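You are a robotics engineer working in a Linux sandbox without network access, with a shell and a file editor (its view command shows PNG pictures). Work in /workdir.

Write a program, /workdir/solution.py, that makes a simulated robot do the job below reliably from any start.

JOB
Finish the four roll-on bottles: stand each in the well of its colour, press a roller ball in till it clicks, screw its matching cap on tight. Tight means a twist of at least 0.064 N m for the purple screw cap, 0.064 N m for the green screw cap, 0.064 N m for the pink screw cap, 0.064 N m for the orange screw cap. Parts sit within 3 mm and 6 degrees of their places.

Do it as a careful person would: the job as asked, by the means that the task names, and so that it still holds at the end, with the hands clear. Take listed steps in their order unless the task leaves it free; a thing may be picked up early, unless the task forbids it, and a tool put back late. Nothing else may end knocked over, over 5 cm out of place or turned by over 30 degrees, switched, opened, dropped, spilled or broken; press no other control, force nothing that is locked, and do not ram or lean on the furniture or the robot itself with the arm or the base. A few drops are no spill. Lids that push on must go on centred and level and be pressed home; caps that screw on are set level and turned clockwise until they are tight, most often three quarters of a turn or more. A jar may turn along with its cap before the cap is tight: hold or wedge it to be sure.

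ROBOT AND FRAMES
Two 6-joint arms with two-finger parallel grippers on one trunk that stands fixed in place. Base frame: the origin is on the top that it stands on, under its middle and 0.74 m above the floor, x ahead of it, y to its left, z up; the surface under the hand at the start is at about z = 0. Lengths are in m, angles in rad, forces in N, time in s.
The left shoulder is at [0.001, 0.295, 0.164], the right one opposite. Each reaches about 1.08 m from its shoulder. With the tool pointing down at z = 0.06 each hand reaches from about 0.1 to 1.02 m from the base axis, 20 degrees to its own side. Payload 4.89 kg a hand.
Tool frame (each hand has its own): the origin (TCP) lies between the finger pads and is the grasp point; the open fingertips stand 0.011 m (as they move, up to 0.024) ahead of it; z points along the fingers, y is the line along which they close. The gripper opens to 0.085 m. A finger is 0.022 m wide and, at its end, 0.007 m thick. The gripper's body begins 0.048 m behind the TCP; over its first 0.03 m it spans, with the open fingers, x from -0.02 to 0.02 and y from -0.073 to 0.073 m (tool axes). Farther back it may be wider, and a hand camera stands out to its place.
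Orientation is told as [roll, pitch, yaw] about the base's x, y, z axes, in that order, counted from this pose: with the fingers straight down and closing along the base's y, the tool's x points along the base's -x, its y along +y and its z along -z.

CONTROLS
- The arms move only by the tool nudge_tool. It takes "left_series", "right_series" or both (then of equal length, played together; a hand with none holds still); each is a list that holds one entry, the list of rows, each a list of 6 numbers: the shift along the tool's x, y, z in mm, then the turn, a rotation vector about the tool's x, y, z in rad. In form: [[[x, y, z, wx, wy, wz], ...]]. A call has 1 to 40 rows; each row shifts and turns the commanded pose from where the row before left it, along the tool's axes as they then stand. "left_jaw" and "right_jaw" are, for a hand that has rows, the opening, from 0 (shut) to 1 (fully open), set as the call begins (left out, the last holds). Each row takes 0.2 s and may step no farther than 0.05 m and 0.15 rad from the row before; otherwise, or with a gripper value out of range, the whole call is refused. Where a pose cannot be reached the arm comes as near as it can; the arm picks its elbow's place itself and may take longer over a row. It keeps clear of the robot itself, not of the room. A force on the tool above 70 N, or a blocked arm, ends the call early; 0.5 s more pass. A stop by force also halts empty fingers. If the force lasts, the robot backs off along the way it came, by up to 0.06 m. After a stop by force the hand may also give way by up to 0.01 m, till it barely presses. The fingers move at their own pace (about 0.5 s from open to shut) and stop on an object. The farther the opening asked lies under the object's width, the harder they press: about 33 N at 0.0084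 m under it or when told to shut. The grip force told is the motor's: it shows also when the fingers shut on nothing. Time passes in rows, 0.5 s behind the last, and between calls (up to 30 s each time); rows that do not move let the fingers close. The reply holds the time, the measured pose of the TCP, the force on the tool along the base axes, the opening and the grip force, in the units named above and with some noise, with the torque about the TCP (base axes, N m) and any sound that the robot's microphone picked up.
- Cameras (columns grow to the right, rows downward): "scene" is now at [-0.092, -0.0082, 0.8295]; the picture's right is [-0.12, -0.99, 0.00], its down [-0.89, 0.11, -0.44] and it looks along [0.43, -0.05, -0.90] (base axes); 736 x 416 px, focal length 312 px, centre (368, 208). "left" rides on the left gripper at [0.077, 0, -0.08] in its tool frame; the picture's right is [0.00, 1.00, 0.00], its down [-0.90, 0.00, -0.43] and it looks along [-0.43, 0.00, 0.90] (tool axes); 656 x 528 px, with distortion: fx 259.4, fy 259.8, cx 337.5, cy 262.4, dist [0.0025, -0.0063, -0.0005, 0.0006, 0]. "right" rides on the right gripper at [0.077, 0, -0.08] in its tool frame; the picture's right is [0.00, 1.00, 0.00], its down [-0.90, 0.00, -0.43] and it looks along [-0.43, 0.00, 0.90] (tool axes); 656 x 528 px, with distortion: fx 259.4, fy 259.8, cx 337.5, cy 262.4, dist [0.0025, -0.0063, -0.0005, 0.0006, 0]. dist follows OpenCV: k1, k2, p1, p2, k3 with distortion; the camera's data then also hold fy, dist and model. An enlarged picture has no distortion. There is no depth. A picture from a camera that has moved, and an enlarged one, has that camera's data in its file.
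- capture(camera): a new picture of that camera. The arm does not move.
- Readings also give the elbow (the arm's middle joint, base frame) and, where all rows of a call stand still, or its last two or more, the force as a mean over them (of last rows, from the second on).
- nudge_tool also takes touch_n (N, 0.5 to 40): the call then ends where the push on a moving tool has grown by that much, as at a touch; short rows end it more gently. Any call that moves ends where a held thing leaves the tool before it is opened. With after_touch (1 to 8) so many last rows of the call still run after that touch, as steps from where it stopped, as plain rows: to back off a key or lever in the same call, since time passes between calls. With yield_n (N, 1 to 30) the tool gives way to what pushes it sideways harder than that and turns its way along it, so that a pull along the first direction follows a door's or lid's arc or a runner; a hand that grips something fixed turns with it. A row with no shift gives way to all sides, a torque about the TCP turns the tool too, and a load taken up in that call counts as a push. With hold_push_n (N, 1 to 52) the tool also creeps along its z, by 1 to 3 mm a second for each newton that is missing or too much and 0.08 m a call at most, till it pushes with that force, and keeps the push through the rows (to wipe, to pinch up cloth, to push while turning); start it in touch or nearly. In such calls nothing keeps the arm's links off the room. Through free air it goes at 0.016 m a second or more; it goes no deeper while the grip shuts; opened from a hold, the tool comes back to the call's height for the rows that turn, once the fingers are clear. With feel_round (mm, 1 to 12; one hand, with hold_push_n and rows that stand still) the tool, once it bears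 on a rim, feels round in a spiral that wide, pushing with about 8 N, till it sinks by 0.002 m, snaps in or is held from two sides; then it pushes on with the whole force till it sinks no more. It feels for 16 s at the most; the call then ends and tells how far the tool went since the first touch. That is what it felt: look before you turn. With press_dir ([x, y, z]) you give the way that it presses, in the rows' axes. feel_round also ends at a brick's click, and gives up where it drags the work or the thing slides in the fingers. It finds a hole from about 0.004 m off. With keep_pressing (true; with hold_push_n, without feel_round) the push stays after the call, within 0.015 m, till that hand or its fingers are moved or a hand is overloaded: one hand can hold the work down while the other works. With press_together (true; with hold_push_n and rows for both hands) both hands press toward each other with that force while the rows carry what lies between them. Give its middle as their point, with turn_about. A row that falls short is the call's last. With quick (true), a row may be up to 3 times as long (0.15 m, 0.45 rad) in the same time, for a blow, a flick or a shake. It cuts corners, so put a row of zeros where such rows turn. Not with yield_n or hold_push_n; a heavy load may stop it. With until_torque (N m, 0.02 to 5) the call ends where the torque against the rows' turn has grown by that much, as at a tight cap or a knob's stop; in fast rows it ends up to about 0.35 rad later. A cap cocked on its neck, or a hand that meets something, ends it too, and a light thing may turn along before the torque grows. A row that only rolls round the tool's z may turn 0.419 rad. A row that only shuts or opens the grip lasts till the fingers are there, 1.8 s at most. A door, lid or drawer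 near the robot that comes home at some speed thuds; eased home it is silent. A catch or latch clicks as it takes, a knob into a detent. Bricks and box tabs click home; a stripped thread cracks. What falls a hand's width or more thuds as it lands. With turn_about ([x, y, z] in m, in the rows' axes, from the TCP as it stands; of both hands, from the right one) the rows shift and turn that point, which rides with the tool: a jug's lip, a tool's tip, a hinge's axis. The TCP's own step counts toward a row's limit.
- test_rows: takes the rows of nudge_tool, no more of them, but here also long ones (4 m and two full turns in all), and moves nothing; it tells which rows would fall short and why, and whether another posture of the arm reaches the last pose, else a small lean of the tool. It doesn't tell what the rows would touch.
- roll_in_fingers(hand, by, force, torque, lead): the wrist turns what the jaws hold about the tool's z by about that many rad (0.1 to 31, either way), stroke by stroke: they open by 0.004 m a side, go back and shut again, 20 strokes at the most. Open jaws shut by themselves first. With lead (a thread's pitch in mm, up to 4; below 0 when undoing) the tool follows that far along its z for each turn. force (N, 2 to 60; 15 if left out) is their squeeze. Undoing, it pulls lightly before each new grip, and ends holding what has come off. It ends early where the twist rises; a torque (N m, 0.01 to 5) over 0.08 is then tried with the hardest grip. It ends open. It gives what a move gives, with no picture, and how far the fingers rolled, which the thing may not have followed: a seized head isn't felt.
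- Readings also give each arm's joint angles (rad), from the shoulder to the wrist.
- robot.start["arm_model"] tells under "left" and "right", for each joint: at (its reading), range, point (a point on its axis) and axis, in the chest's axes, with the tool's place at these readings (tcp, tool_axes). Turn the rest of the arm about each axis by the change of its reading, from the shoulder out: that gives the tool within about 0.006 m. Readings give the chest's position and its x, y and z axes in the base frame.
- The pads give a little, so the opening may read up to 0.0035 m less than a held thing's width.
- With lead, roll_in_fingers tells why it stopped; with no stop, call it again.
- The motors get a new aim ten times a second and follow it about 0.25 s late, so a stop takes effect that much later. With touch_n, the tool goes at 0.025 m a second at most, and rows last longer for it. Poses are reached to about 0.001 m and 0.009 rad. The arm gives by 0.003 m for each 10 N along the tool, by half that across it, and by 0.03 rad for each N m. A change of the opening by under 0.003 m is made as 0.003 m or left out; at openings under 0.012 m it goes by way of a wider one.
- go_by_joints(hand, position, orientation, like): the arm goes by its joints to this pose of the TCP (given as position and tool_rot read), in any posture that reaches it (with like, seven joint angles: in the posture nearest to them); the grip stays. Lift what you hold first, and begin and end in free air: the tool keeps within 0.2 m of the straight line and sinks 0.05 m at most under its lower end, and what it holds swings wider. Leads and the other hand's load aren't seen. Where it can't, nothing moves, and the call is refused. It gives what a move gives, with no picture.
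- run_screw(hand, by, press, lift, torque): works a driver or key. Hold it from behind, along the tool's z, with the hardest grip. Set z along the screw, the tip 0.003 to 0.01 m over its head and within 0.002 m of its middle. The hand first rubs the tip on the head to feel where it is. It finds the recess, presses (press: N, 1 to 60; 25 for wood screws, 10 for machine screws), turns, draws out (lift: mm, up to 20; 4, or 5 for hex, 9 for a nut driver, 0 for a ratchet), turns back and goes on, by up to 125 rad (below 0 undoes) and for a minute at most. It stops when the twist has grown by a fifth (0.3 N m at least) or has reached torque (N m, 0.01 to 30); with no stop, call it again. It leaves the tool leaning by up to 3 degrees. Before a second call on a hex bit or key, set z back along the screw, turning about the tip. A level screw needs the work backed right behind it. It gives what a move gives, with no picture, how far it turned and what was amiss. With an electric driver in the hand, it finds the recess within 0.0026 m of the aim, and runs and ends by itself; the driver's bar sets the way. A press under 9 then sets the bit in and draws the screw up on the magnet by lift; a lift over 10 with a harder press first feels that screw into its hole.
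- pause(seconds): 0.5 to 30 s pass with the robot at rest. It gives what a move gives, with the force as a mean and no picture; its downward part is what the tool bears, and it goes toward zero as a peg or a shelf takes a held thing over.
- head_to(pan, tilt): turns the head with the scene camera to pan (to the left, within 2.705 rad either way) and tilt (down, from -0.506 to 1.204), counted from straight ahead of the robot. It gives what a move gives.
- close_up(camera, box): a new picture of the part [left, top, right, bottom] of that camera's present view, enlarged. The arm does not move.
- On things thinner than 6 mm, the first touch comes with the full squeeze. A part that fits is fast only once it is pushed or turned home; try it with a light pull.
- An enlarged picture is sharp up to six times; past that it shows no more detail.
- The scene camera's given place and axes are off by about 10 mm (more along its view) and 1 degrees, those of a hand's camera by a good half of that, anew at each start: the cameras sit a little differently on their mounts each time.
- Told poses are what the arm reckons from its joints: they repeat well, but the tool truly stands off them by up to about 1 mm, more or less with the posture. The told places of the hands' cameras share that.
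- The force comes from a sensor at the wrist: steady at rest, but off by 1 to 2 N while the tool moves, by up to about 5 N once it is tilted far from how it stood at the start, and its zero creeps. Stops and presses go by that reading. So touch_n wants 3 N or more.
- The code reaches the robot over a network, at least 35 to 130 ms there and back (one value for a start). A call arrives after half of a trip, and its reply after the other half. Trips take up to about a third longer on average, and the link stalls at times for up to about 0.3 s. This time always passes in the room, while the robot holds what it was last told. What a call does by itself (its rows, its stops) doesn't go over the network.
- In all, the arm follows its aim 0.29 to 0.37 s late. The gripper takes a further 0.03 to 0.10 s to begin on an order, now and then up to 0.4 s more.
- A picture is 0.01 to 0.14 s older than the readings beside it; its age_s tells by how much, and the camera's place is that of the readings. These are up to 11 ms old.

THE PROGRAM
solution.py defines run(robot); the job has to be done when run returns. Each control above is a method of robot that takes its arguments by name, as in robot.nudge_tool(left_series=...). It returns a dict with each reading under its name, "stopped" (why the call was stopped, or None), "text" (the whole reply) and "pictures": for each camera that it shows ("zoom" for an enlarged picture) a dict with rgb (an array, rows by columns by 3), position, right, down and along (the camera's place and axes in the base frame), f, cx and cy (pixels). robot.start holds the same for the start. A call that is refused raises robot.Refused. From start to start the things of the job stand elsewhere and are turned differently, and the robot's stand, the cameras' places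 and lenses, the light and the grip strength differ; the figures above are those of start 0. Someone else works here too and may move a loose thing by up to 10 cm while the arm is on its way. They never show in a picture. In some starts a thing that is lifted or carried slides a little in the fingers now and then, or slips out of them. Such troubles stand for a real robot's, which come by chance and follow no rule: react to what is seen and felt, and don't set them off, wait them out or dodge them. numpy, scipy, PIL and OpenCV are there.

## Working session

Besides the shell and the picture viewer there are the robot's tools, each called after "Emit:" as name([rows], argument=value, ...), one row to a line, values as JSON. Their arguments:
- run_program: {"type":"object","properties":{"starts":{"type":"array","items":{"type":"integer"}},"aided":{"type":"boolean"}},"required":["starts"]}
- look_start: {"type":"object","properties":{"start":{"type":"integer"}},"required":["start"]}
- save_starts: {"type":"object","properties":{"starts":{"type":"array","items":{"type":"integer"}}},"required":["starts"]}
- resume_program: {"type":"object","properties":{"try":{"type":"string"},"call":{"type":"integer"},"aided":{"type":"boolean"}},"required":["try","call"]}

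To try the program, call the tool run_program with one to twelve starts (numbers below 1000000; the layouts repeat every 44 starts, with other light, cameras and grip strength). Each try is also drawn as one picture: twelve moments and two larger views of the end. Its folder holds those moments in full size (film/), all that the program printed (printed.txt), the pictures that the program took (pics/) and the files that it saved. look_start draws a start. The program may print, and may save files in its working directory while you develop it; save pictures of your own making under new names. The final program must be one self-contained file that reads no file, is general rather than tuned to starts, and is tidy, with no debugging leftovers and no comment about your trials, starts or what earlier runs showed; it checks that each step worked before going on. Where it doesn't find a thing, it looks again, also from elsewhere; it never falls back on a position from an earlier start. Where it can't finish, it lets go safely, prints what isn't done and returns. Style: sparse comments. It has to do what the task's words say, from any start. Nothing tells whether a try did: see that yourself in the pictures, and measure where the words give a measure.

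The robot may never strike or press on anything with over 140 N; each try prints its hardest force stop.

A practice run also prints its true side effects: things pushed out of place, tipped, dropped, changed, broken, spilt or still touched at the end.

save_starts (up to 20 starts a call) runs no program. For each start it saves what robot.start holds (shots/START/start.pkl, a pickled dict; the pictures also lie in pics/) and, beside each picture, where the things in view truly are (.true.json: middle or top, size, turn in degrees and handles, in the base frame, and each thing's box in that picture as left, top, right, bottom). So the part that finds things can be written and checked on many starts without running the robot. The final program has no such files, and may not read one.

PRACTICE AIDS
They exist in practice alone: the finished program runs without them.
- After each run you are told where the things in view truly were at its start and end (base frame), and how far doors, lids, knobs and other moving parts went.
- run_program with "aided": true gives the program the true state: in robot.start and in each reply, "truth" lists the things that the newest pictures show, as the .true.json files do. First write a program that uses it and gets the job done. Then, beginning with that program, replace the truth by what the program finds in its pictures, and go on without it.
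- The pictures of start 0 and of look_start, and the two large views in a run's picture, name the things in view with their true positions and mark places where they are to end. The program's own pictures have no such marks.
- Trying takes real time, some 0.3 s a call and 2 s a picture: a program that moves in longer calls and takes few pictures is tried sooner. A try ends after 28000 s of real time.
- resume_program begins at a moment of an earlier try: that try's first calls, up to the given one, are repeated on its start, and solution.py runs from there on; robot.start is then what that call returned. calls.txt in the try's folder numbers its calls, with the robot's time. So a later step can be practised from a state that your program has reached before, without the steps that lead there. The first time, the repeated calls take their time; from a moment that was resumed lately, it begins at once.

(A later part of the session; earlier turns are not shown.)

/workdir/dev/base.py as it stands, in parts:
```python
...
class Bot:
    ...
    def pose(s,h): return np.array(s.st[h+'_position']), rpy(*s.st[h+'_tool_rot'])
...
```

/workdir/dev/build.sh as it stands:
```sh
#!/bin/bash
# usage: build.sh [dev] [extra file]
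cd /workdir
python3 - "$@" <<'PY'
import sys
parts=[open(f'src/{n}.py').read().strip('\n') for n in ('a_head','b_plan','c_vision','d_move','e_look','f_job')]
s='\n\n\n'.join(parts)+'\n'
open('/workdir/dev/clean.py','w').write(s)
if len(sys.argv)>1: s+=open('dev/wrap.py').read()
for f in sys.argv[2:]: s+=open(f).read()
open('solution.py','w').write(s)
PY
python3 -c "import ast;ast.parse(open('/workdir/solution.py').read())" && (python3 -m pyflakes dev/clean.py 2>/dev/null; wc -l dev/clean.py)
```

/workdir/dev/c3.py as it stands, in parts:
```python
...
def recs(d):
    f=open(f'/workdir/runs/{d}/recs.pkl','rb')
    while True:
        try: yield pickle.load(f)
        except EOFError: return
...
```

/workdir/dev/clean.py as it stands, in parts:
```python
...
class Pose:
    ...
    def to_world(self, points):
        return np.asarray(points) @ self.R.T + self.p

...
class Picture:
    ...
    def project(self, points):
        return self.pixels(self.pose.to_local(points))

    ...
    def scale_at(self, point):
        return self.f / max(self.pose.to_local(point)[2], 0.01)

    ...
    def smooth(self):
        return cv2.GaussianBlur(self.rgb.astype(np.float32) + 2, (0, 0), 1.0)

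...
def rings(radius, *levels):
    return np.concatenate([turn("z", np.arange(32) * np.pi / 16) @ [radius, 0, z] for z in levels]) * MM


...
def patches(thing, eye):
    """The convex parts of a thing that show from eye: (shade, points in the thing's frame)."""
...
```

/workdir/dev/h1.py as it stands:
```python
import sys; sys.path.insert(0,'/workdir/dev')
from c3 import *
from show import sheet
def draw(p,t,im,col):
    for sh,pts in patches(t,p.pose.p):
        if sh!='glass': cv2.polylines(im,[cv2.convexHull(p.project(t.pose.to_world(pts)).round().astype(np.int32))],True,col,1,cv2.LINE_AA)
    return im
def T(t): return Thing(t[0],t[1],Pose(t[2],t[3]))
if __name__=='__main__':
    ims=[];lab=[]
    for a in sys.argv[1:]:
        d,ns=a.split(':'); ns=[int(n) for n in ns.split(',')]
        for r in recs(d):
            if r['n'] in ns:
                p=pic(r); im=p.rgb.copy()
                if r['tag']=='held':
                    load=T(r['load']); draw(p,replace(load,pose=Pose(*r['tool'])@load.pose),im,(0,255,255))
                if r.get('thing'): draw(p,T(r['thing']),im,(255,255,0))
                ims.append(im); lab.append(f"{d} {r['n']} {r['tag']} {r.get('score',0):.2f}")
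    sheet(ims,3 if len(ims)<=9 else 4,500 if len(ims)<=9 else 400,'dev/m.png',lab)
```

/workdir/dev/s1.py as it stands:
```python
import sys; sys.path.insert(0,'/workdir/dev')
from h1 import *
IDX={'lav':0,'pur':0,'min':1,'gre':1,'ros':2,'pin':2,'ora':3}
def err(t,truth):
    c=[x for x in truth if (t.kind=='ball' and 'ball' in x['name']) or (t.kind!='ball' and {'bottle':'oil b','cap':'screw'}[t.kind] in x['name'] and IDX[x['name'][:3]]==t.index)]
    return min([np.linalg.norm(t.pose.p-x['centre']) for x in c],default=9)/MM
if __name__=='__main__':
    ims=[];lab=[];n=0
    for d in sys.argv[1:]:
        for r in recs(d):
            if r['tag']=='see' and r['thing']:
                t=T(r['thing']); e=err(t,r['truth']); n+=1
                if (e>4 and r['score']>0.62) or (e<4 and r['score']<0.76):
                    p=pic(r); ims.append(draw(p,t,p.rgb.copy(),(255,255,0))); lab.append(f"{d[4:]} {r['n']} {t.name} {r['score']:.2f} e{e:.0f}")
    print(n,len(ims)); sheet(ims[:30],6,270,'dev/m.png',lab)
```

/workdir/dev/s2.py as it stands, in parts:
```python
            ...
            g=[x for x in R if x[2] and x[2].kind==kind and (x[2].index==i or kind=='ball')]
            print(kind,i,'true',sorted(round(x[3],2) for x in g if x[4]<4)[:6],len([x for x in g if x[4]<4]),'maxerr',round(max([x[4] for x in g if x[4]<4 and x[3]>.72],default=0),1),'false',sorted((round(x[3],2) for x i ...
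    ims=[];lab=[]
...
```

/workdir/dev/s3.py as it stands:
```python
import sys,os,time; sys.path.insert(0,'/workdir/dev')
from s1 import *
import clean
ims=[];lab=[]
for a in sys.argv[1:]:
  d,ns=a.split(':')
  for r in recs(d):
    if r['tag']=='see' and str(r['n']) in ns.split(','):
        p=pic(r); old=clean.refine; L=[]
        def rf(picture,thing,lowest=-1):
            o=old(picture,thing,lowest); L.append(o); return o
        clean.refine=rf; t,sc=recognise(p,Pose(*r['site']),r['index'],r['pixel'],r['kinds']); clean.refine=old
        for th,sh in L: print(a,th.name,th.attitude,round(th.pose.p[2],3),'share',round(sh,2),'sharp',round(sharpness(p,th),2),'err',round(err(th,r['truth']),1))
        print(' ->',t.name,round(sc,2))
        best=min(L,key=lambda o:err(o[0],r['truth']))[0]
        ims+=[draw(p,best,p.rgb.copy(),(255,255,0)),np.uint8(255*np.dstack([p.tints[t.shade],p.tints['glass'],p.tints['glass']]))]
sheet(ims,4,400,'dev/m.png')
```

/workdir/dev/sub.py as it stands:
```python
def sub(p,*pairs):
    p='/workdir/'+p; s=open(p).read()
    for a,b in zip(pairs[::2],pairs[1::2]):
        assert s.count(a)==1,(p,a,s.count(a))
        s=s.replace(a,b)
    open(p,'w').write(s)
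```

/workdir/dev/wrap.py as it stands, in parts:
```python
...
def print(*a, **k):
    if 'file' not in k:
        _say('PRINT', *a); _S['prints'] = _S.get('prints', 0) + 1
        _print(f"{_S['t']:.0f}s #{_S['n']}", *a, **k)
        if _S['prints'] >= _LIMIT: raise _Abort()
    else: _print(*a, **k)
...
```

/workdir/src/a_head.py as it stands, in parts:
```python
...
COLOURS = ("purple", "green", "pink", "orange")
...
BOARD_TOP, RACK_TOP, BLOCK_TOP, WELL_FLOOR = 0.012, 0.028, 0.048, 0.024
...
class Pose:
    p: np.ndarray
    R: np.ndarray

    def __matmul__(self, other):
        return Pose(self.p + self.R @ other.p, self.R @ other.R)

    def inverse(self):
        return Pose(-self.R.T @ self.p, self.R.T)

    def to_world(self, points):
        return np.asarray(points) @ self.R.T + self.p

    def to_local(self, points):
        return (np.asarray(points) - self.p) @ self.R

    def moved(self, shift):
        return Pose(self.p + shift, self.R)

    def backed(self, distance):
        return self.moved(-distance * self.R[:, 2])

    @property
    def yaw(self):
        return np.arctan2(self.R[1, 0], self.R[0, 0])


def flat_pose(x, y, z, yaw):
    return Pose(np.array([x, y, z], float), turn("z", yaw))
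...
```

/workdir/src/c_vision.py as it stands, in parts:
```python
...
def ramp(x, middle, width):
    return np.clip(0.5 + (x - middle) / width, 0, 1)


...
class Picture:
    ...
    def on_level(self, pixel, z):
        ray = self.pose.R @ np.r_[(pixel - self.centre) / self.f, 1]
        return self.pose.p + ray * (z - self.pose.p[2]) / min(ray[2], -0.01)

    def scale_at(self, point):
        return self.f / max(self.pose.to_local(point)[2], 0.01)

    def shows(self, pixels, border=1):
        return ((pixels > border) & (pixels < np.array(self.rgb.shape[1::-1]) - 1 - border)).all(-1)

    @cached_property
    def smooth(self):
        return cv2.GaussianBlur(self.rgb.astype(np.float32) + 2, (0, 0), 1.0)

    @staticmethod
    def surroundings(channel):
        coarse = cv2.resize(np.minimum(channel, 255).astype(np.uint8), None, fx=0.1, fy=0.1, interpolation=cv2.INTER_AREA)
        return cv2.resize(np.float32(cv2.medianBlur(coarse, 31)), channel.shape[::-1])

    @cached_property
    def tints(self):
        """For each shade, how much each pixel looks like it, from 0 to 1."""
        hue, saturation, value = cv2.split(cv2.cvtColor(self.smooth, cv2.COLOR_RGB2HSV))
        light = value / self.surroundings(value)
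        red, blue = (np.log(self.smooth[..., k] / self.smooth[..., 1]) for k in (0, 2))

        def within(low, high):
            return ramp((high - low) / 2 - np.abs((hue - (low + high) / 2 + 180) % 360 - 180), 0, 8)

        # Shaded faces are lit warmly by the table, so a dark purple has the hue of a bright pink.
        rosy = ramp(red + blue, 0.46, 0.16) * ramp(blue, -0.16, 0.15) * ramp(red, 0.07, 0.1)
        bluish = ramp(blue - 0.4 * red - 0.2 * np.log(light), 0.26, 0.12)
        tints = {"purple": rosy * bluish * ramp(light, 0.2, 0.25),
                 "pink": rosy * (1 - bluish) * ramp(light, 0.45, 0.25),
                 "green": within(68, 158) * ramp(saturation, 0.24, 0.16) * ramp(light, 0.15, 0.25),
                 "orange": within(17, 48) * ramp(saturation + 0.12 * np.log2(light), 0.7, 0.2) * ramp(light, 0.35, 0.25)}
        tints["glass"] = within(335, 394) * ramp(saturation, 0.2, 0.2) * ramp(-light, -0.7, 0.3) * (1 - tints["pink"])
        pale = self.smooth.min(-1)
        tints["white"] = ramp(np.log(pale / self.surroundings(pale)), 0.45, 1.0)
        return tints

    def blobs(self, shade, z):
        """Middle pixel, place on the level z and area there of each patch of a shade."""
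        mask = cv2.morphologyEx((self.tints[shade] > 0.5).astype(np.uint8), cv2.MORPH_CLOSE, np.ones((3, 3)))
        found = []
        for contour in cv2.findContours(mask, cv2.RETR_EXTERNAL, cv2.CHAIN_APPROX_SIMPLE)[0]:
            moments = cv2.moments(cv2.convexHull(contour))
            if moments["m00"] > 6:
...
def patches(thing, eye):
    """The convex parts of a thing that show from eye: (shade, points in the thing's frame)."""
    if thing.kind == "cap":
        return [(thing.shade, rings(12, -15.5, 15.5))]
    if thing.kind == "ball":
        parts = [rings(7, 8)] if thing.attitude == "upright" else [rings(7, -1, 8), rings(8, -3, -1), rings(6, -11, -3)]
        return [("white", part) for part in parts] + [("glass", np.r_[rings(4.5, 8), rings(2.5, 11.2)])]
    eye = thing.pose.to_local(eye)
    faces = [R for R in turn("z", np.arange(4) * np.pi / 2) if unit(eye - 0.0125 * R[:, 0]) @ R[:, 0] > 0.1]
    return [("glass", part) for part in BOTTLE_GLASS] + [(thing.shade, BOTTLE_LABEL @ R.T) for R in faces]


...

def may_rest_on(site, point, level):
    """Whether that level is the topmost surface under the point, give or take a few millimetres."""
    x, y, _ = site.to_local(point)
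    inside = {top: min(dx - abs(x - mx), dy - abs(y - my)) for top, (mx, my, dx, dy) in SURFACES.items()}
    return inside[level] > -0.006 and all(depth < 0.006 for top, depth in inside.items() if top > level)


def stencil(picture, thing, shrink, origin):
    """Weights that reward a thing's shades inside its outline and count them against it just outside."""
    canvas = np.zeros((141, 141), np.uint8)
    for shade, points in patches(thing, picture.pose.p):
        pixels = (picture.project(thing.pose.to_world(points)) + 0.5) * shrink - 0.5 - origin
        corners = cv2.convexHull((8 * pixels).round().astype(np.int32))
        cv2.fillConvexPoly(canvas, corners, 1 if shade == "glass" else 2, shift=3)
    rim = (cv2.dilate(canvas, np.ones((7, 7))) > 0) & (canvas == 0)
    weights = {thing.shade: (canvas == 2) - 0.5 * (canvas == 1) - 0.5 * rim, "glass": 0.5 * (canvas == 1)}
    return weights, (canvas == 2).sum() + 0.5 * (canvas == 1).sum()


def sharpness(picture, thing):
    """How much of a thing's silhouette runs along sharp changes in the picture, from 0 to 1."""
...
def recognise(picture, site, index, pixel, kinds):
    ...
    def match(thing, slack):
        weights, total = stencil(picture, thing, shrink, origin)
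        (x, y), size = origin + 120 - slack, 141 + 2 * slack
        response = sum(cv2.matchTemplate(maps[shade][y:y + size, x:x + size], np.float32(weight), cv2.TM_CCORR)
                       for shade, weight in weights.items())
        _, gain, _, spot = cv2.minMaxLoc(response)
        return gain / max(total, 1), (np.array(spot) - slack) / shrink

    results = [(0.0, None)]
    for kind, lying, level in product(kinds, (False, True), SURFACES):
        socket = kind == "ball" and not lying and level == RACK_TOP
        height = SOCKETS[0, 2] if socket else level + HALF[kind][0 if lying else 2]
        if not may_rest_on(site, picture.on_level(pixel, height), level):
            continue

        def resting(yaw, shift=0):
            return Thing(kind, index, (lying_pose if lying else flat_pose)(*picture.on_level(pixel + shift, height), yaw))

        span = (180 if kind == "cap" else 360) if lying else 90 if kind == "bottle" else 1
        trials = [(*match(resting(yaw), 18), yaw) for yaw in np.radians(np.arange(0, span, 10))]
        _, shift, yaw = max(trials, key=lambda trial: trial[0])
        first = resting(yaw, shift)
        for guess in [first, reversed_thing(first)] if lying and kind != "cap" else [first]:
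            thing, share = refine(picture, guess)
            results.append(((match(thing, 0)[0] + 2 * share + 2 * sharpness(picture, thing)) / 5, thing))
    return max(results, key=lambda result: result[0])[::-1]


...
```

View /workdir/dev/m.png

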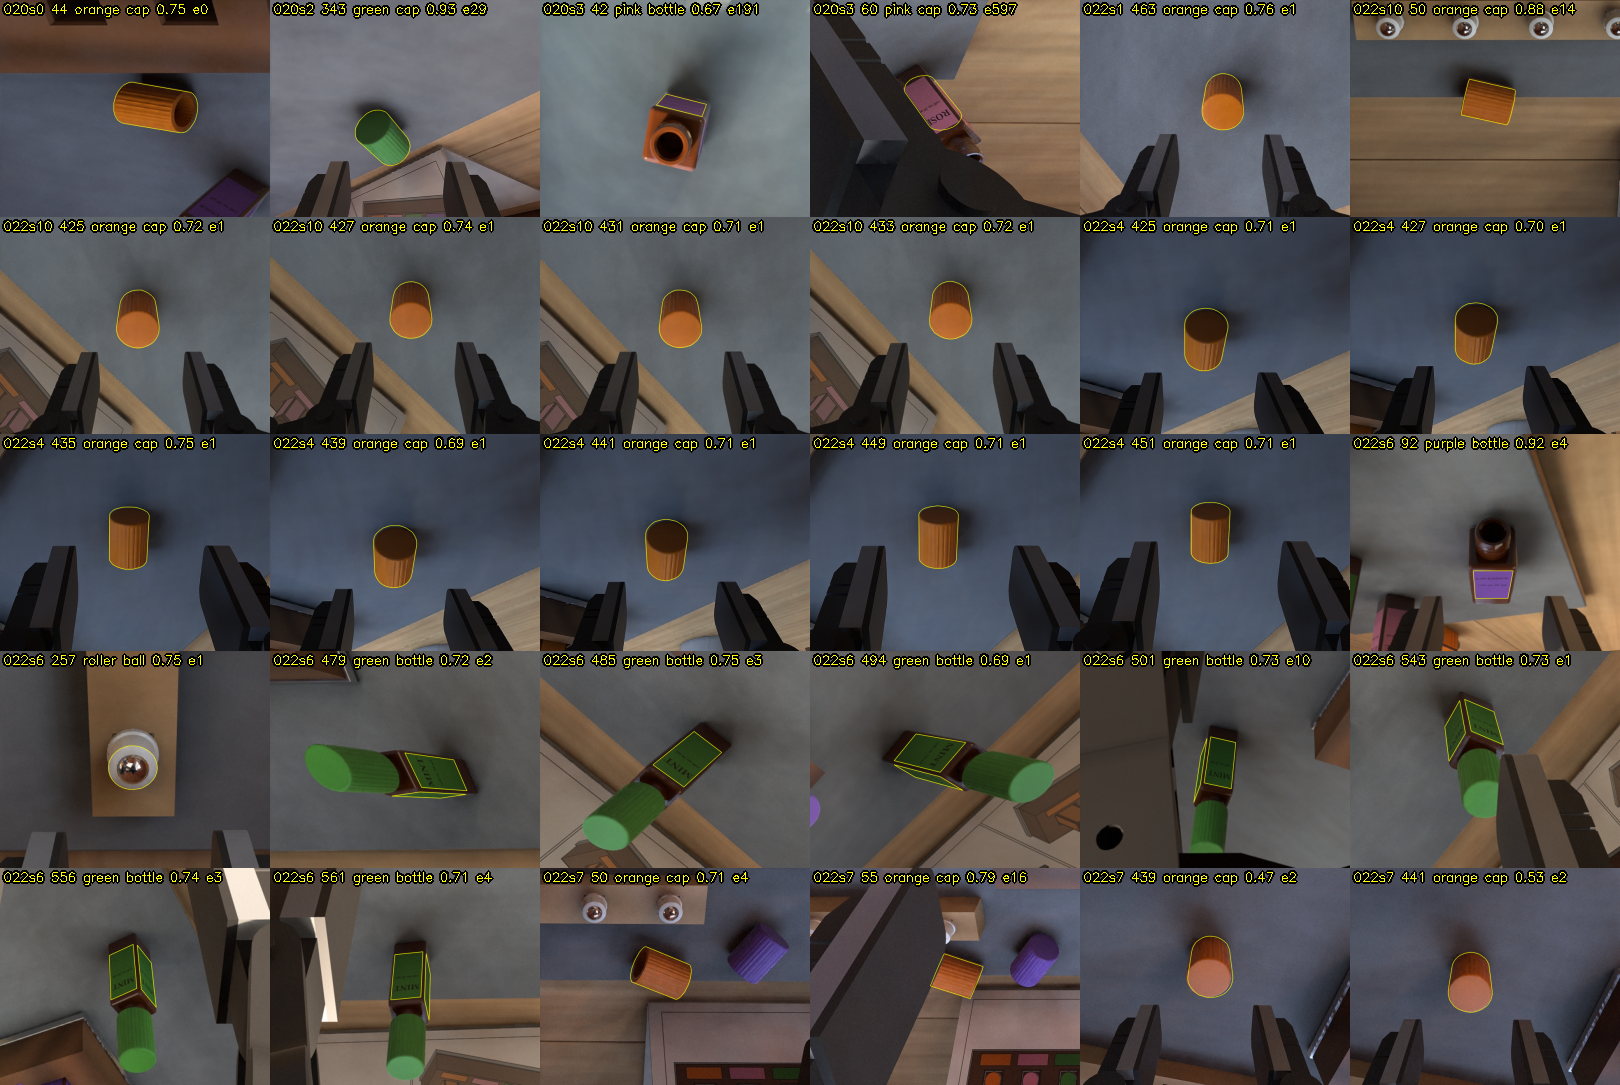

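```bash
cd /workdir && cat > dev/col6.py <<'EOF'
import sys,glob,os; sys.path.insert(0,'/workdir/dev')
from s1 import *
D=[os.path.basename(os.path.dirname(f)) for f in sorted(glob.glob('/workdir/runs/*/recs.pkl'))]
N=400; Hs=np.zeros((4,2,N,N))
for d in D:
    seen=set()
    for r in recs(d):
        if r['tag']=='see' and r['thing'] and r['thing'][0]=='cap':
            t=T(r['thing'])
            if err(t,r['truth'])>2.5: continue
            k=(t.index,tuple((r['pose'][0]*50).round()))
            if k in seen: continue
            seen.add(k)
            p=pic(r); m=np.zeros(p.rgb.shape[:2],np.uint8)
            cv2.fillConvexPoly(m,cv2.convexHull(p.project(t.pose.to_world(rings(12,-15.5,15.5))).round().astype(np.int32)),1)
            s=int(p.scale_at(t.pose.p)*0.0015)*2+1
            ins=cv2.erode(m,np.ones((s,s)))>0; out=(cv2.dilate(m,np.ones((3*s,3*s)))>0)&(cv2.dilate(m,np.ones((s,s)))==0)
            red,blue=(np.log(p.smooth[...,k]/p.smooth[...,1]) for k in (0,2))
            for j,mm in enumerate((ins,out)):
                h=np.histogram2d(-blue[mm],red[mm],N,[[-1.6,2.4],[-1.6,2.4]])[0]; Hs[t.index,j]+=h/max(mm.sum(),1)
ims=[]
for i in range(4):
    im=np.zeros((N,N,3),np.uint8)
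    for j in range(2): im[...,1+j]=np.clip(60*np.log10(1+Hs[i,j]*1e5),0,255)
    im=cv2.resize(im,None,fx=2,fy=2,interpolation=cv2.INTER_NEAREST)
    for v in np.arange(-1.5,2.4,0.5):
        c=int((v+1.6)*200); col=(200,200,200) if abs(v)<.01 else (70,70,70); im[c]=np.maximum(im[c],col); im[:,c]=np.maximum(im[:,c],col)
    ims.append(im)
cv2.imwrite('/workdir/dev/m.png',np.vstack([np.hstack(ims[:2]),np.hstack(ims[2:])]))
EOF
python3 dev/col6.py
```

```text
(no output)
```

View /workdir/dev/m.png

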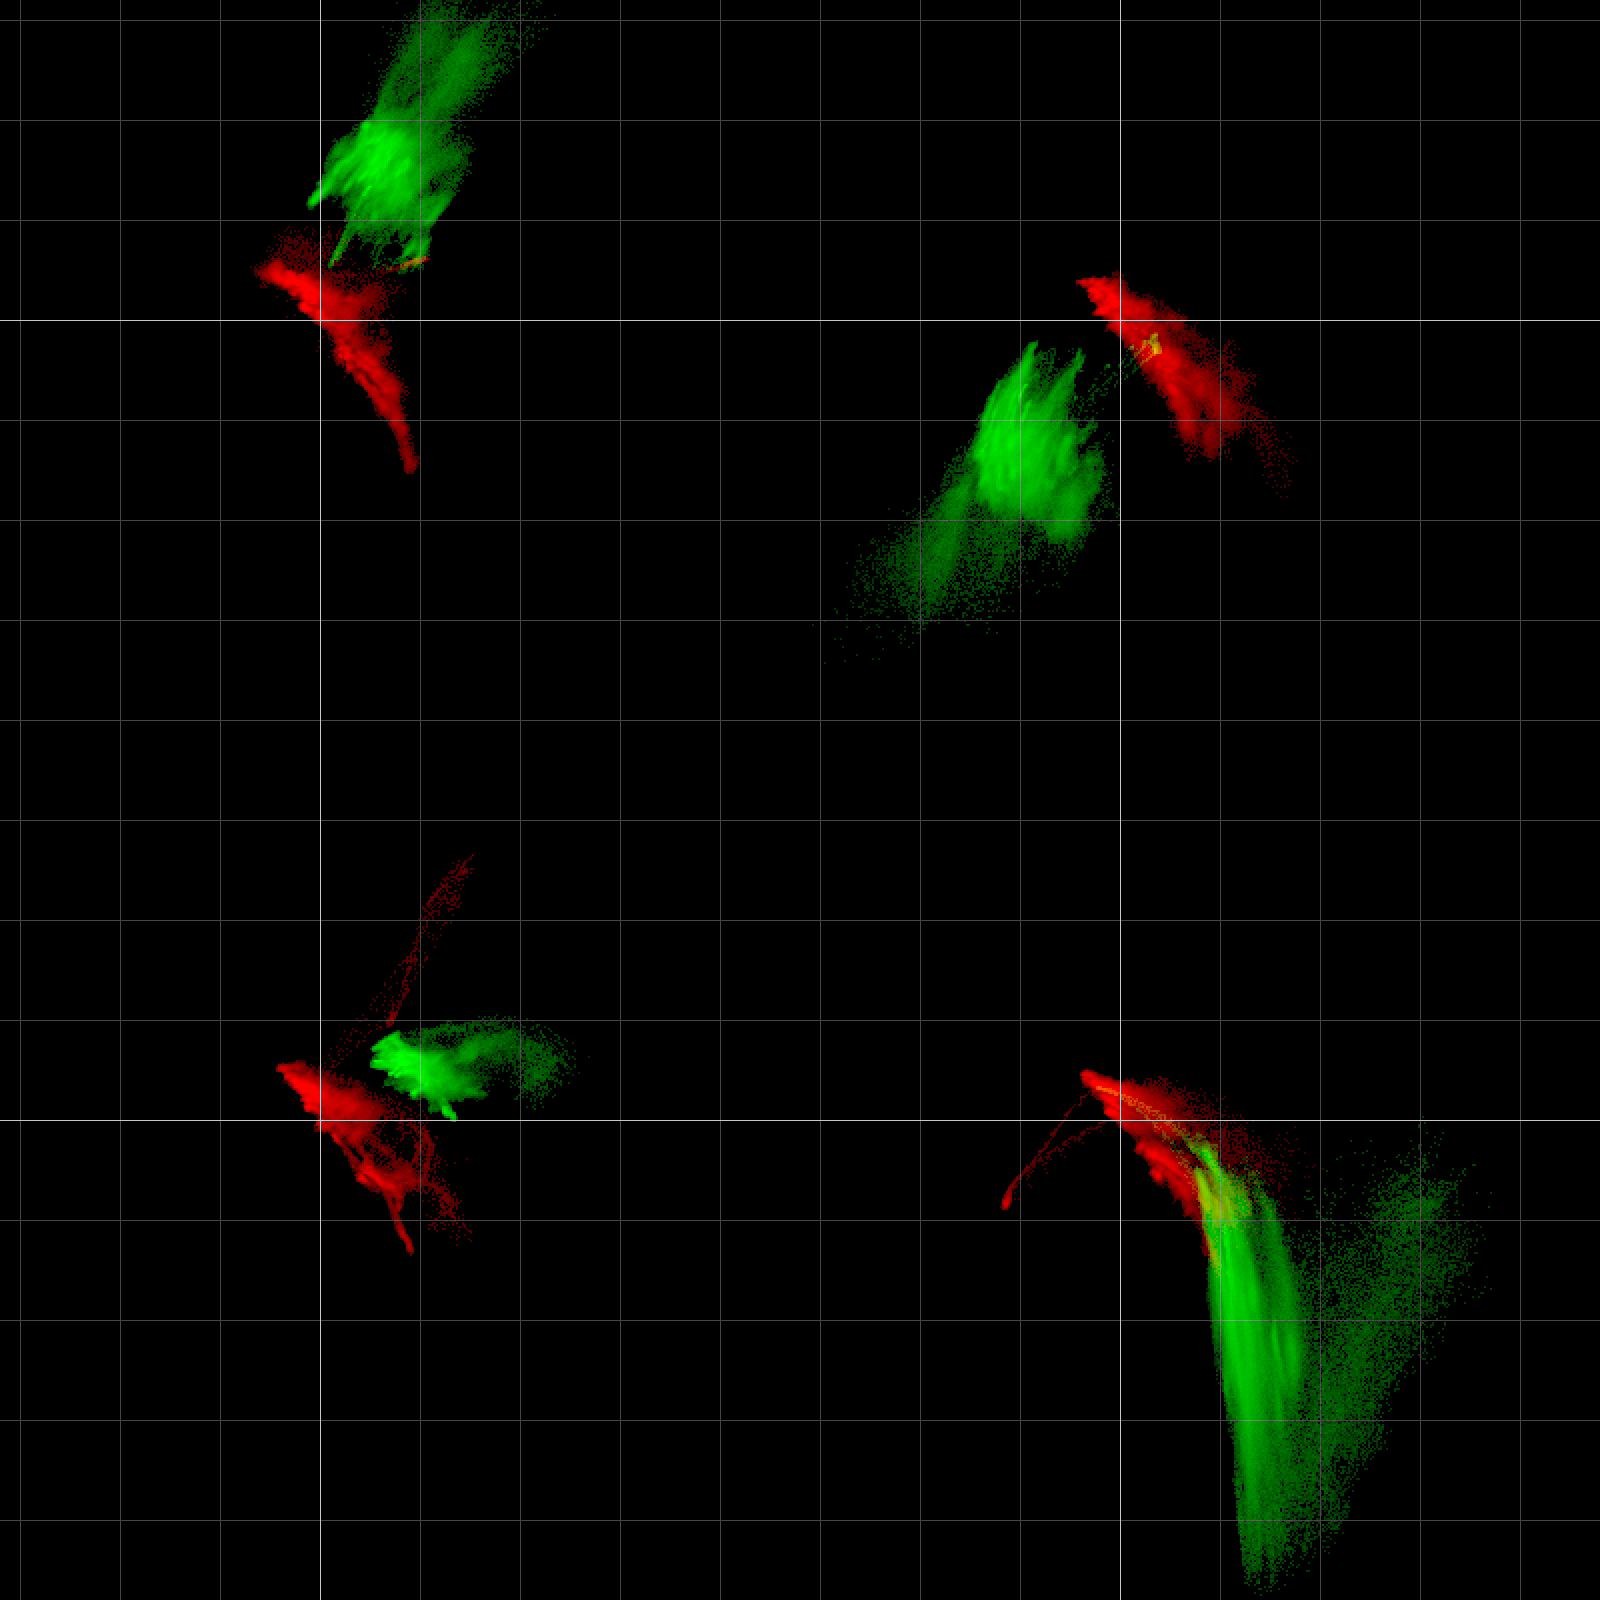

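```bash
cd /workdir && cp -r src dev/src_022 && cat > /tmp/p1.py <<'EOF'
import sys; sys.path.insert(0,'/workdir/dev')
from sub import sub
sub('src/c_vision.py',
'''        tints["white"] = ramp(np.log(pale / self.surroundings(pale)), 0.45, 1.0)
        return tints
''','''        tints["white"] = ramp(np.log(pale / self.surroundings(pale)), 0.45, 1.0)

        # Gloss and shade wash a cap's colour out; a faint cast counts too if the background lacks it.
        unclaimed = self.novelty(red, blue) * ramp(np.hypot(red, blue), 0.3, 0.15) * (1 - sum(tints[c] for c in COLOURS)).clip(0)
        for colour, cast in zip(COLOURS, np.radians([72, 235, 20, 308])):
            faint = unclaimed * ramp(np.cos(np.arctan2(blue, red) - cast), 0.86, 0.08)
            tints[colour + " cap"] = tints[colour] + np.float32(0.75 * faint)
        return tints
''',
'''    @cached_property
    def tints(self):''','''    @staticmethod
    def novelty(red, blue):
        """How seldom each pixel's colour occurs away from the picture's middle, from 0 to 1."""
        cells = tuple(np.clip(40 * channel + 80, 0, 159).astype(int) for channel in (red, blue))
        rows, columns = np.indices(red.shape)
        outer = np.hypot(rows - rows.mean(), columns - columns.mean()) > 0.3 * len(red)
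        counts = np.bincount((160 * cells[0] + cells[1])[outer], minlength=160 ** 2).reshape(160, 160)
        return ramp(-np.log10(cv2.GaussianBlur(counts / outer.sum(), (0, 0), 1.0) + 1e-9), 3.5, 0.8)[cells]

    @cached_property
    def tints(self):''',
'''        return [(thing.shade, rings(12, -15.5, 15.5))]''','''        return [(thing.tint, rings(12, -15.5, 15.5))]''',
'''weights = {thing.shade: (canvas''','''weights = {thing.tint: (canvas''',
'''def may_rest_on(site, point, level):
    """Whether that level is the topmost surface under the point, give or take a few millimetres."""''',
'''def may_rest_on(site, point, level, doubt):
    """Whether a thing with its middle there, give or take the doubt, can rest on that level clear of higher ones."""''',
'''    return inside[level] > -0.006 and all(depth < 0.006 for top, depth in inside.items() if top > level)''',
'''    return inside[level] > -doubt and all(depth < doubt - 0.008 for top, depth in inside.items() if top > level)''',
'''picture.on_level(pixel, height), level):''','''picture.on_level(pixel, height), level, 0.014):''',
'''            results.append(((match(thing, 0)[0] + 2 * share + 2 * sharpness(picture, thing)) / 5, thing))''',
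'''            unlikely = 0.02 * (level != BOARD_TOP and not socket) + 0.06 * (not may_rest_on(site, thing.pose.p, level, 0.003))
            results.append(((match(thing, 0)[0] + 2 * share + 2 * sharpness(picture, thing)) / 5 - unlikely, thing))''')
sub('src/a_head.py','''    @property
    def attitude(self):''','''    @property
    def tint(self):
        return self.name if self.kind == "cap" else self.shade

    @property
    def attitude(self):''')
EOF
python3 /tmp/p1.py && dev/build.sh dev && sed -i 's/round(x\[3\],2)/round(float(x[3]),2)/g' dev/s2.py && python3 dev/s2.py $(cd runs; ls -d 022* 020* 021* 2>/dev/null)
```

```text
1554 dev/clean.py
469 101
bottle 0 true [0.79, 0.84, 0.85, 0.86, 0.86, 0.86] 29 maxerr 1.7 false [0.92]
bottle 1 true [0.69, 0.71, 0.72, 0.73, 0.74, 0.75] 31 maxerr 3.2 false [0.73, 0.39]
bottle 2 true [0.77, 0.82, 0.84, 0.85, 0.85, 0.85] 29 maxerr 2.1 false [0.72, 0.67, 0.64, 0.58, 0.58]
bottle 3 true [0.8, 0.84, 0.85, 0.85, 0.87, 0.88] 26 maxerr 2.0 false []
cap 0 true [0.79, 0.8, 0.81, 0.83, 0.84, 0.84] 55 maxerr 2.4 false [0.54, 0.53]
cap 1 true [0.79, 0.79, 0.8, 0.82, 0.82, 0.85] 42 maxerr 2.4 false [0.93, 0.56, 0.53, 0.52, 0.52]
cap 2 true [0.81, 0.82, 0.86, 0.88, 0.88, 0.88] 34 maxerr 1.8 false [0.71, 0.7, 0.57, 0.57, 0.55]
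cap 3 true [0.69, 0.72, 0.72, 0.73, 0.73, 0.74] 75 maxerr 3.9 false [0.62, 0.58, 0.58, 0.56, 0.53]
ball 0 true [0.75, 0.76, 0.76, 0.77, 0.77, 0.78] 40 maxerr 1.4 false [0.64, 0.48, 0.46, 0.45, 0.42]
24
```

View /workdir/dev/m.png

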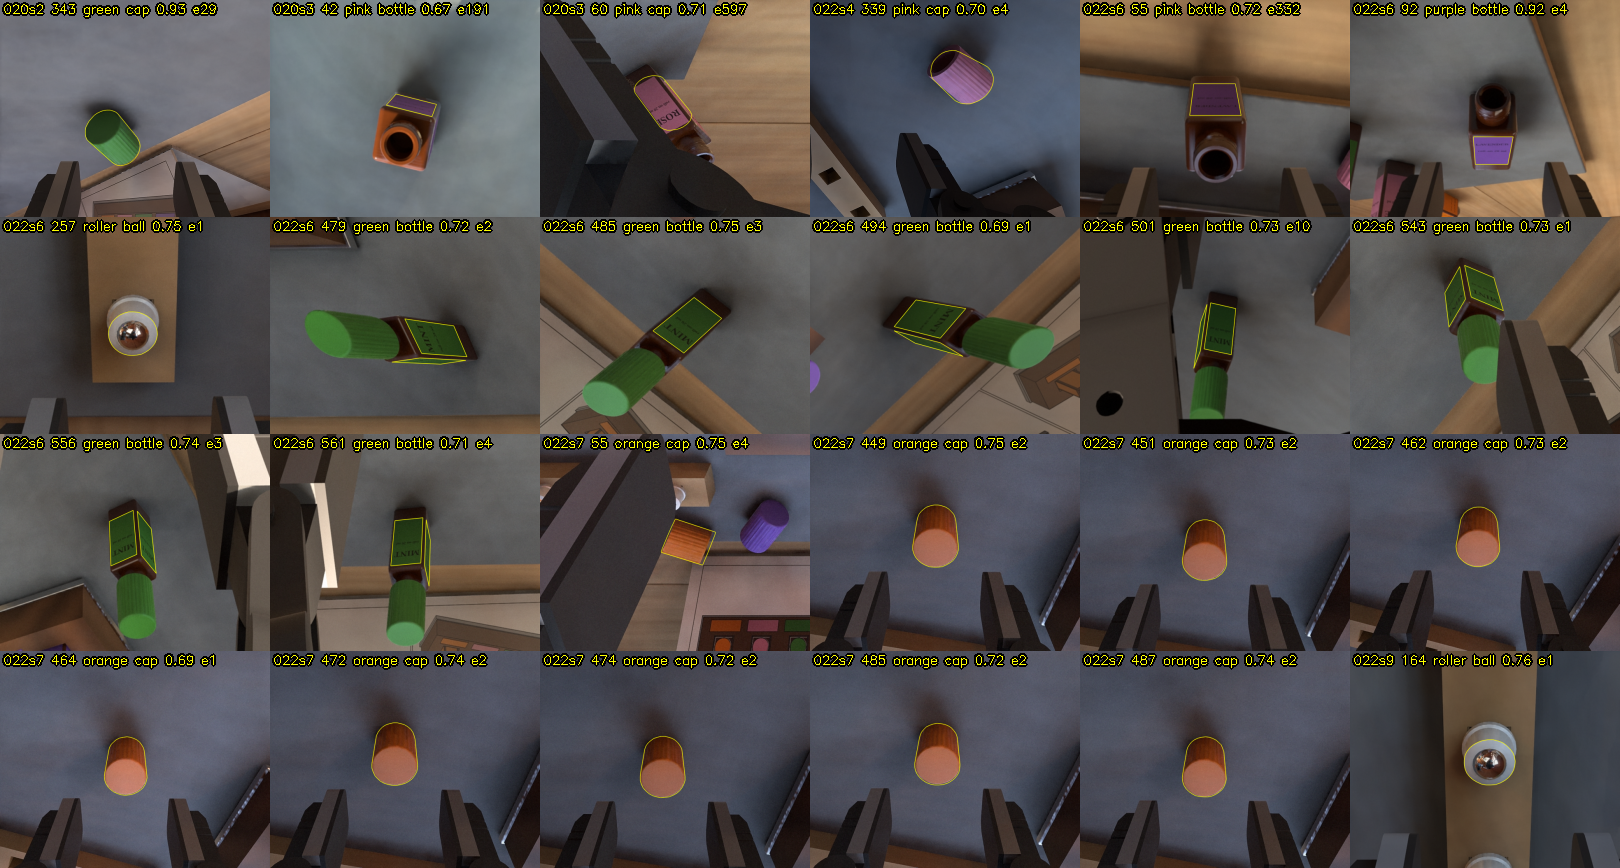

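```bash
cd /workdir && cat > dev/col7.py <<'EOF'
import sys,glob,os; sys.path.insert(0,'/workdir/dev')
from s1 import *
from multiprocessing import Pool
cv2.setNumThreads(1)
D=[os.path.basename(os.path.dirname(f)) for f in sorted(glob.glob('/workdir/runs/*/recs.pkl'))]
def one(d):
    out=[]
    for r in recs(d):
        if r['tag'] in('see','held','seated') and r['thing'] and r['thing'][0]!='ball' and r['thing'][1] in (0,2) and r['score']>0.55:
            t=T(r['thing'])
            idx=[i for i in (0,2) if err(replace(t,index=i),r['truth'])<4]
            if not idx: continue
            p=pic(r); red,blue=(np.log(p.smooth[...,k]/p.smooth[...,1]) for k in (0,2)); v=p.smooth.max(-1); light=v/p.surroundings(v)
            for sh,pts in patches(t,p.pose.p):
                if sh=='glass': continue
                m=np.zeros(p.rgb.shape[:2],np.uint8); cv2.fillConvexPoly(m,cv2.convexHull(p.project(t.pose.to_world(pts)).round().astype(np.int32)),1)
                m=cv2.erode(m,np.ones((5,5)))>0
                if m.sum()>150: out.append((d,r['n'],r['tag'],t.kind,idx[0],*[float(np.median(c[m])) for c in (red,blue,light,v)],float(np.median(red)),float(np.median(blue))))
    return out
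if __name__=='__main__':
    R=sum(Pool(2).map(one,D),[]); pickle.dump(R,open('/workdir/dev/col7.pkl','wb'))
    N=800; ims=[]
    for mode in (0,1):
        im=np.zeros((N,N,3),np.uint8)
        for x in R:
            a,b=(x[5],x[6]) if mode==0 else (np.log(x[7])*0.4+0.5,x[6]-0.4*x[5])
            cv2.circle(im,(int((a+0.2)*550),int((1.1-b)*550)),2,((255,80,80) if x[3]=='cap' else (255,255,0)) if x[4]==0 else ((80,80,255) if x[3]=='cap' else (0,200,255)),-1)
        for v in np.arange(-0.2,1.3,0.2):
            c=min(int((v+0.2)*550),N-1); im[:,c]=np.maximum(im[:,c],120 if abs(v)<.01 else 50); c=int(np.clip((1.1-v)*550,0,N-1)); im[c]=np.maximum(im[c],120 if abs(v)<.01 else 50)
        ims.append(im)
    cv2.imwrite('/workdir/dev/m.png',np.hstack(ims))
    f=lambda x: x[6]-0.4*x[5]-0.2*np.log(x[7])
    for i,s in ((0,1),(2,-1)):
        for x in sorted([x for x in R if x[4]==i],key=lambda x:s*f(x))[:7]: print(x[:5],np.round(x[5:],2),round(f(x),2))
EOF
python3 dev/col7.py
```

```text
('022_start6', 56, 'see', 'bottle', 0) [ 0.56  0.48  0.8  71.82  0.24 -0.2 ] 0.3
('020_start3', 42, 'see', 'bottle', 0) [ 3.900e-01  4.100e-01  7.200e-01  8.335e+01 -8.000e-02  3.000e-02] 0.32
('022_start6', 116, 'held', 'bottle', 0) [ 0.56  0.53  0.89 87.55  0.24 -0.16] 0.33
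('022_start6', 107, 'see', 'bottle', 0) [ 5.400e-01  5.100e-01  7.500e-01  6.846e+01  1.000e-02 -1.000e-02] 0.35
('022_start6', 108, 'see', 'bottle', 0) [ 5.400e-01  5.100e-01  7.200e-01  6.711e+01  1.000e-02 -1.000e-02] 0.36
('022_start6', 208, 'seated', 'bottle', 0) [ 0.44  0.51  0.89 81.19  0.31 -0.17] 0.36
('022_start6', 326, 'seated', 'bottle', 0) [ 0.49  0.53  0.8  69.38  0.31 -0.14] 0.37
('022_start7', 41, 'see', 'bottle', 2) [  0.37   0.32   1.05 120.12   0.16  -0.14] 0.16
('022_start4', 346, 'see', 'cap', 2) [  0.37   0.37   1.44 127.59  -0.13   0.2 ] 0.15
('022_start4', 369, 'held', 'cap', 2) [3.800e-01 3.100e-01 1.150e+00 8.822e+01 7.000e-02 1.400e-01] 0.13
('022_start4', 49, 'see', 'cap', 2) [ 3.9000e-01  3.7000e-01  1.6000e+00  1.2297e+02 -1.0000e-01  2.0000e-01] 0.12
('022_start4', 342, 'see', 'cap', 2) [ 4.0000e-01  3.3000e-01  1.2500e+00  1.1878e+02 -1.1000e-01  1.8000e-01] 0.12
('022_start4', 335, 'see', 'cap', 2) [ 3.600e-01  3.500e-01  1.520e+00  1.295e+02 -8.000e-02  1.900e-01] 0.12
('022_start4', 361, 'see', 'cap', 2) [ 3.9000e-01  3.2000e-01  1.4400e+00  1.5338e+02 -1.0000e-01  1.5000e-01] 0.09
```

View /workdir/dev/m.png

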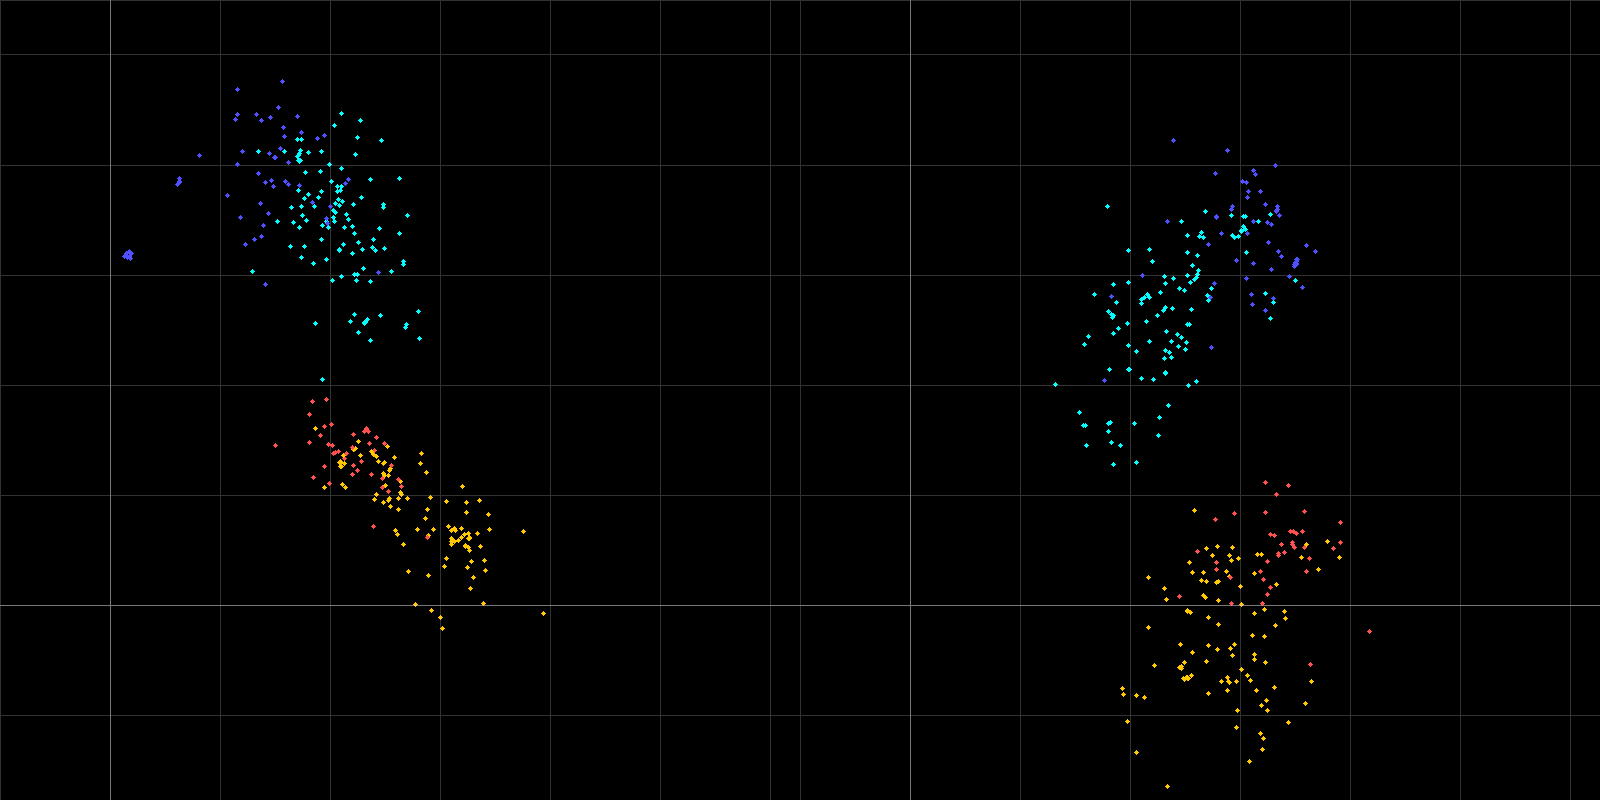

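```bash
cd /workdir && cat > /tmp/p2.py <<'EOF'
import sys; sys.path.insert(0,'/workdir/dev')
from sub import sub
sub('src/c_vision.py','0.2 * np.log(light), 0.26, 0.12)','0.2 * np.log(light), 0.23, 0.12)',
'''            results.append(((match(thing, 0)[0] + 2 * share + 2 * sharpness(picture, thing)) / 5 - unlikely, thing))''',
'''            filled = match(thing, 0)[0]
            results.append((min((filled + 2 * share + 2 * sharpness(picture, thing)) / 5, filled + 0.35) - unlikely, thing))''')
EOF
python3 /tmp/p2.py && dev/build.sh dev && python3 dev/s2.py $(cd runs; ls -d 022* 020* 021* 2>/dev/null); sed -i 's/p.tints\[t.shade\]/p.tints[t.tint]/' dev/s3.py; python3 dev/s3.py 022_start4:339,342 022_start7:464 022_start6:357 | cut -c1-120
```

```text
1555 dev/clean.py
469 101
bottle 0 true [0.79, 0.85, 0.85, 0.85, 0.85, 0.86] 29 maxerr 1.7 false [0.92]
bottle 1 true [0.69, 0.71, 0.72, 0.72, 0.74, 0.75] 31 maxerr 3.2 false [0.73, 0.39]
bottle 2 true [0.77, 0.82, 0.84, 0.85, 0.85, 0.85] 29 maxerr 2.1 false [0.61, 0.6, 0.58, 0.58, 0.57]
bottle 3 true [0.8, 0.84, 0.84, 0.85, 0.85, 0.87] 26 maxerr 2.0 false []
cap 0 true [0.8, 0.81, 0.82, 0.82, 0.83, 0.84] 55 maxerr 2.4 false [0.54, 0.52]
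cap 1 true [0.79, 0.79, 0.8, 0.82, 0.82, 0.85] 42 maxerr 2.4 false [0.93, 0.56, 0.53, 0.52, 0.52]
cap 2 true [0.68, 0.81, 0.81, 0.86, 0.87, 0.88] 35 maxerr 1.8 false [0.71, 0.54, 0.5, 0.47, 0.46]
cap 3 true [0.69, 0.72, 0.72, 0.73, 0.73, 0.74] 75 maxerr 3.9 false [0.62, 0.58, 0.58, 0.56, 0.53]
ball 0 true [0.55, 0.56, 0.56, 0.56, 0.57, 0.57] 38 maxerr 1.1 false [0.64, 0.58, 0.57, 0.48, 0.46]
60
022_start4:339,342 pink bottle upright 0.048 share 0.16 sharp 0.18 err 197.7
022_start4:339,342 pink bottle lying 0.024 share 0.27 sharp 0.13 err 216.1
022_start4:339,342 pink bottle lying 0.024 share 0.27 sharp 0.15 err 211.3
022_start4:339,342 pink cap upright 0.027 share 0.52 sharp 0.78 err 4.0
022_start4:339,342 pink cap lying 0.024 share 0.34 sharp 0.37 err 6.2
 -> pink cap 0.68
022_start4:339,342 pink bottle upright 0.048 share 0.41 sharp 0.19 err 203.1
022_start4:339,342 pink bottle lying 0.024 share 0.32 sharp 0.13 err 208.1
022_start4:339,342 pink bottle lying 0.024 share 0.32 sharp 0.12 err 203.1
022_start4:339,342 pink cap upright 0.027 share 0.57 sharp 0.8 err 4.1
022_start4:339,342 pink cap lying 0.024 share 0.75 sharp 0.87 err 0.5
 -> pink cap 0.81
022_start7:464 orange bottle upright 0.048 share 0.25 sharp 0.11 err 126.1
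022_start7:464 orange bottle lying 0.024 share 0.2 sharp 0.09 err 131.7
022_start7:464 orange bottle lying 0.024 share 0.2 sharp 0.12 err 129.4
022_start7:464 orange cap upright 0.027 share 0.55 sharp 0.97 err 1.4
022_start7:464 orange cap lying 0.024 share 0.27 sharp 0.3 err 7.8
 -> orange cap 0.69
022_start6:357 green bottle upright 0.047 share 0.0 sharp 0.18 err 248.2
022_start6:357 green bottle upright 0.036 share 0.0 sharp 0.17 err 250.4
022_start6:357 green bottle lying 0.013 share 0.0 sharp 0.23 err 264.6
022_start6:357 green bottle lying 0.013 share 0.0 sharp 0.32 err 269.3
022_start6:357 green cap upright 0.016 share 0.0 sharp 0.14 err 9.4
022_start6:357 green cap lying 0.012 share 0.04 sharp 0.19 err 6.0
 -> green bottle 0.08
```

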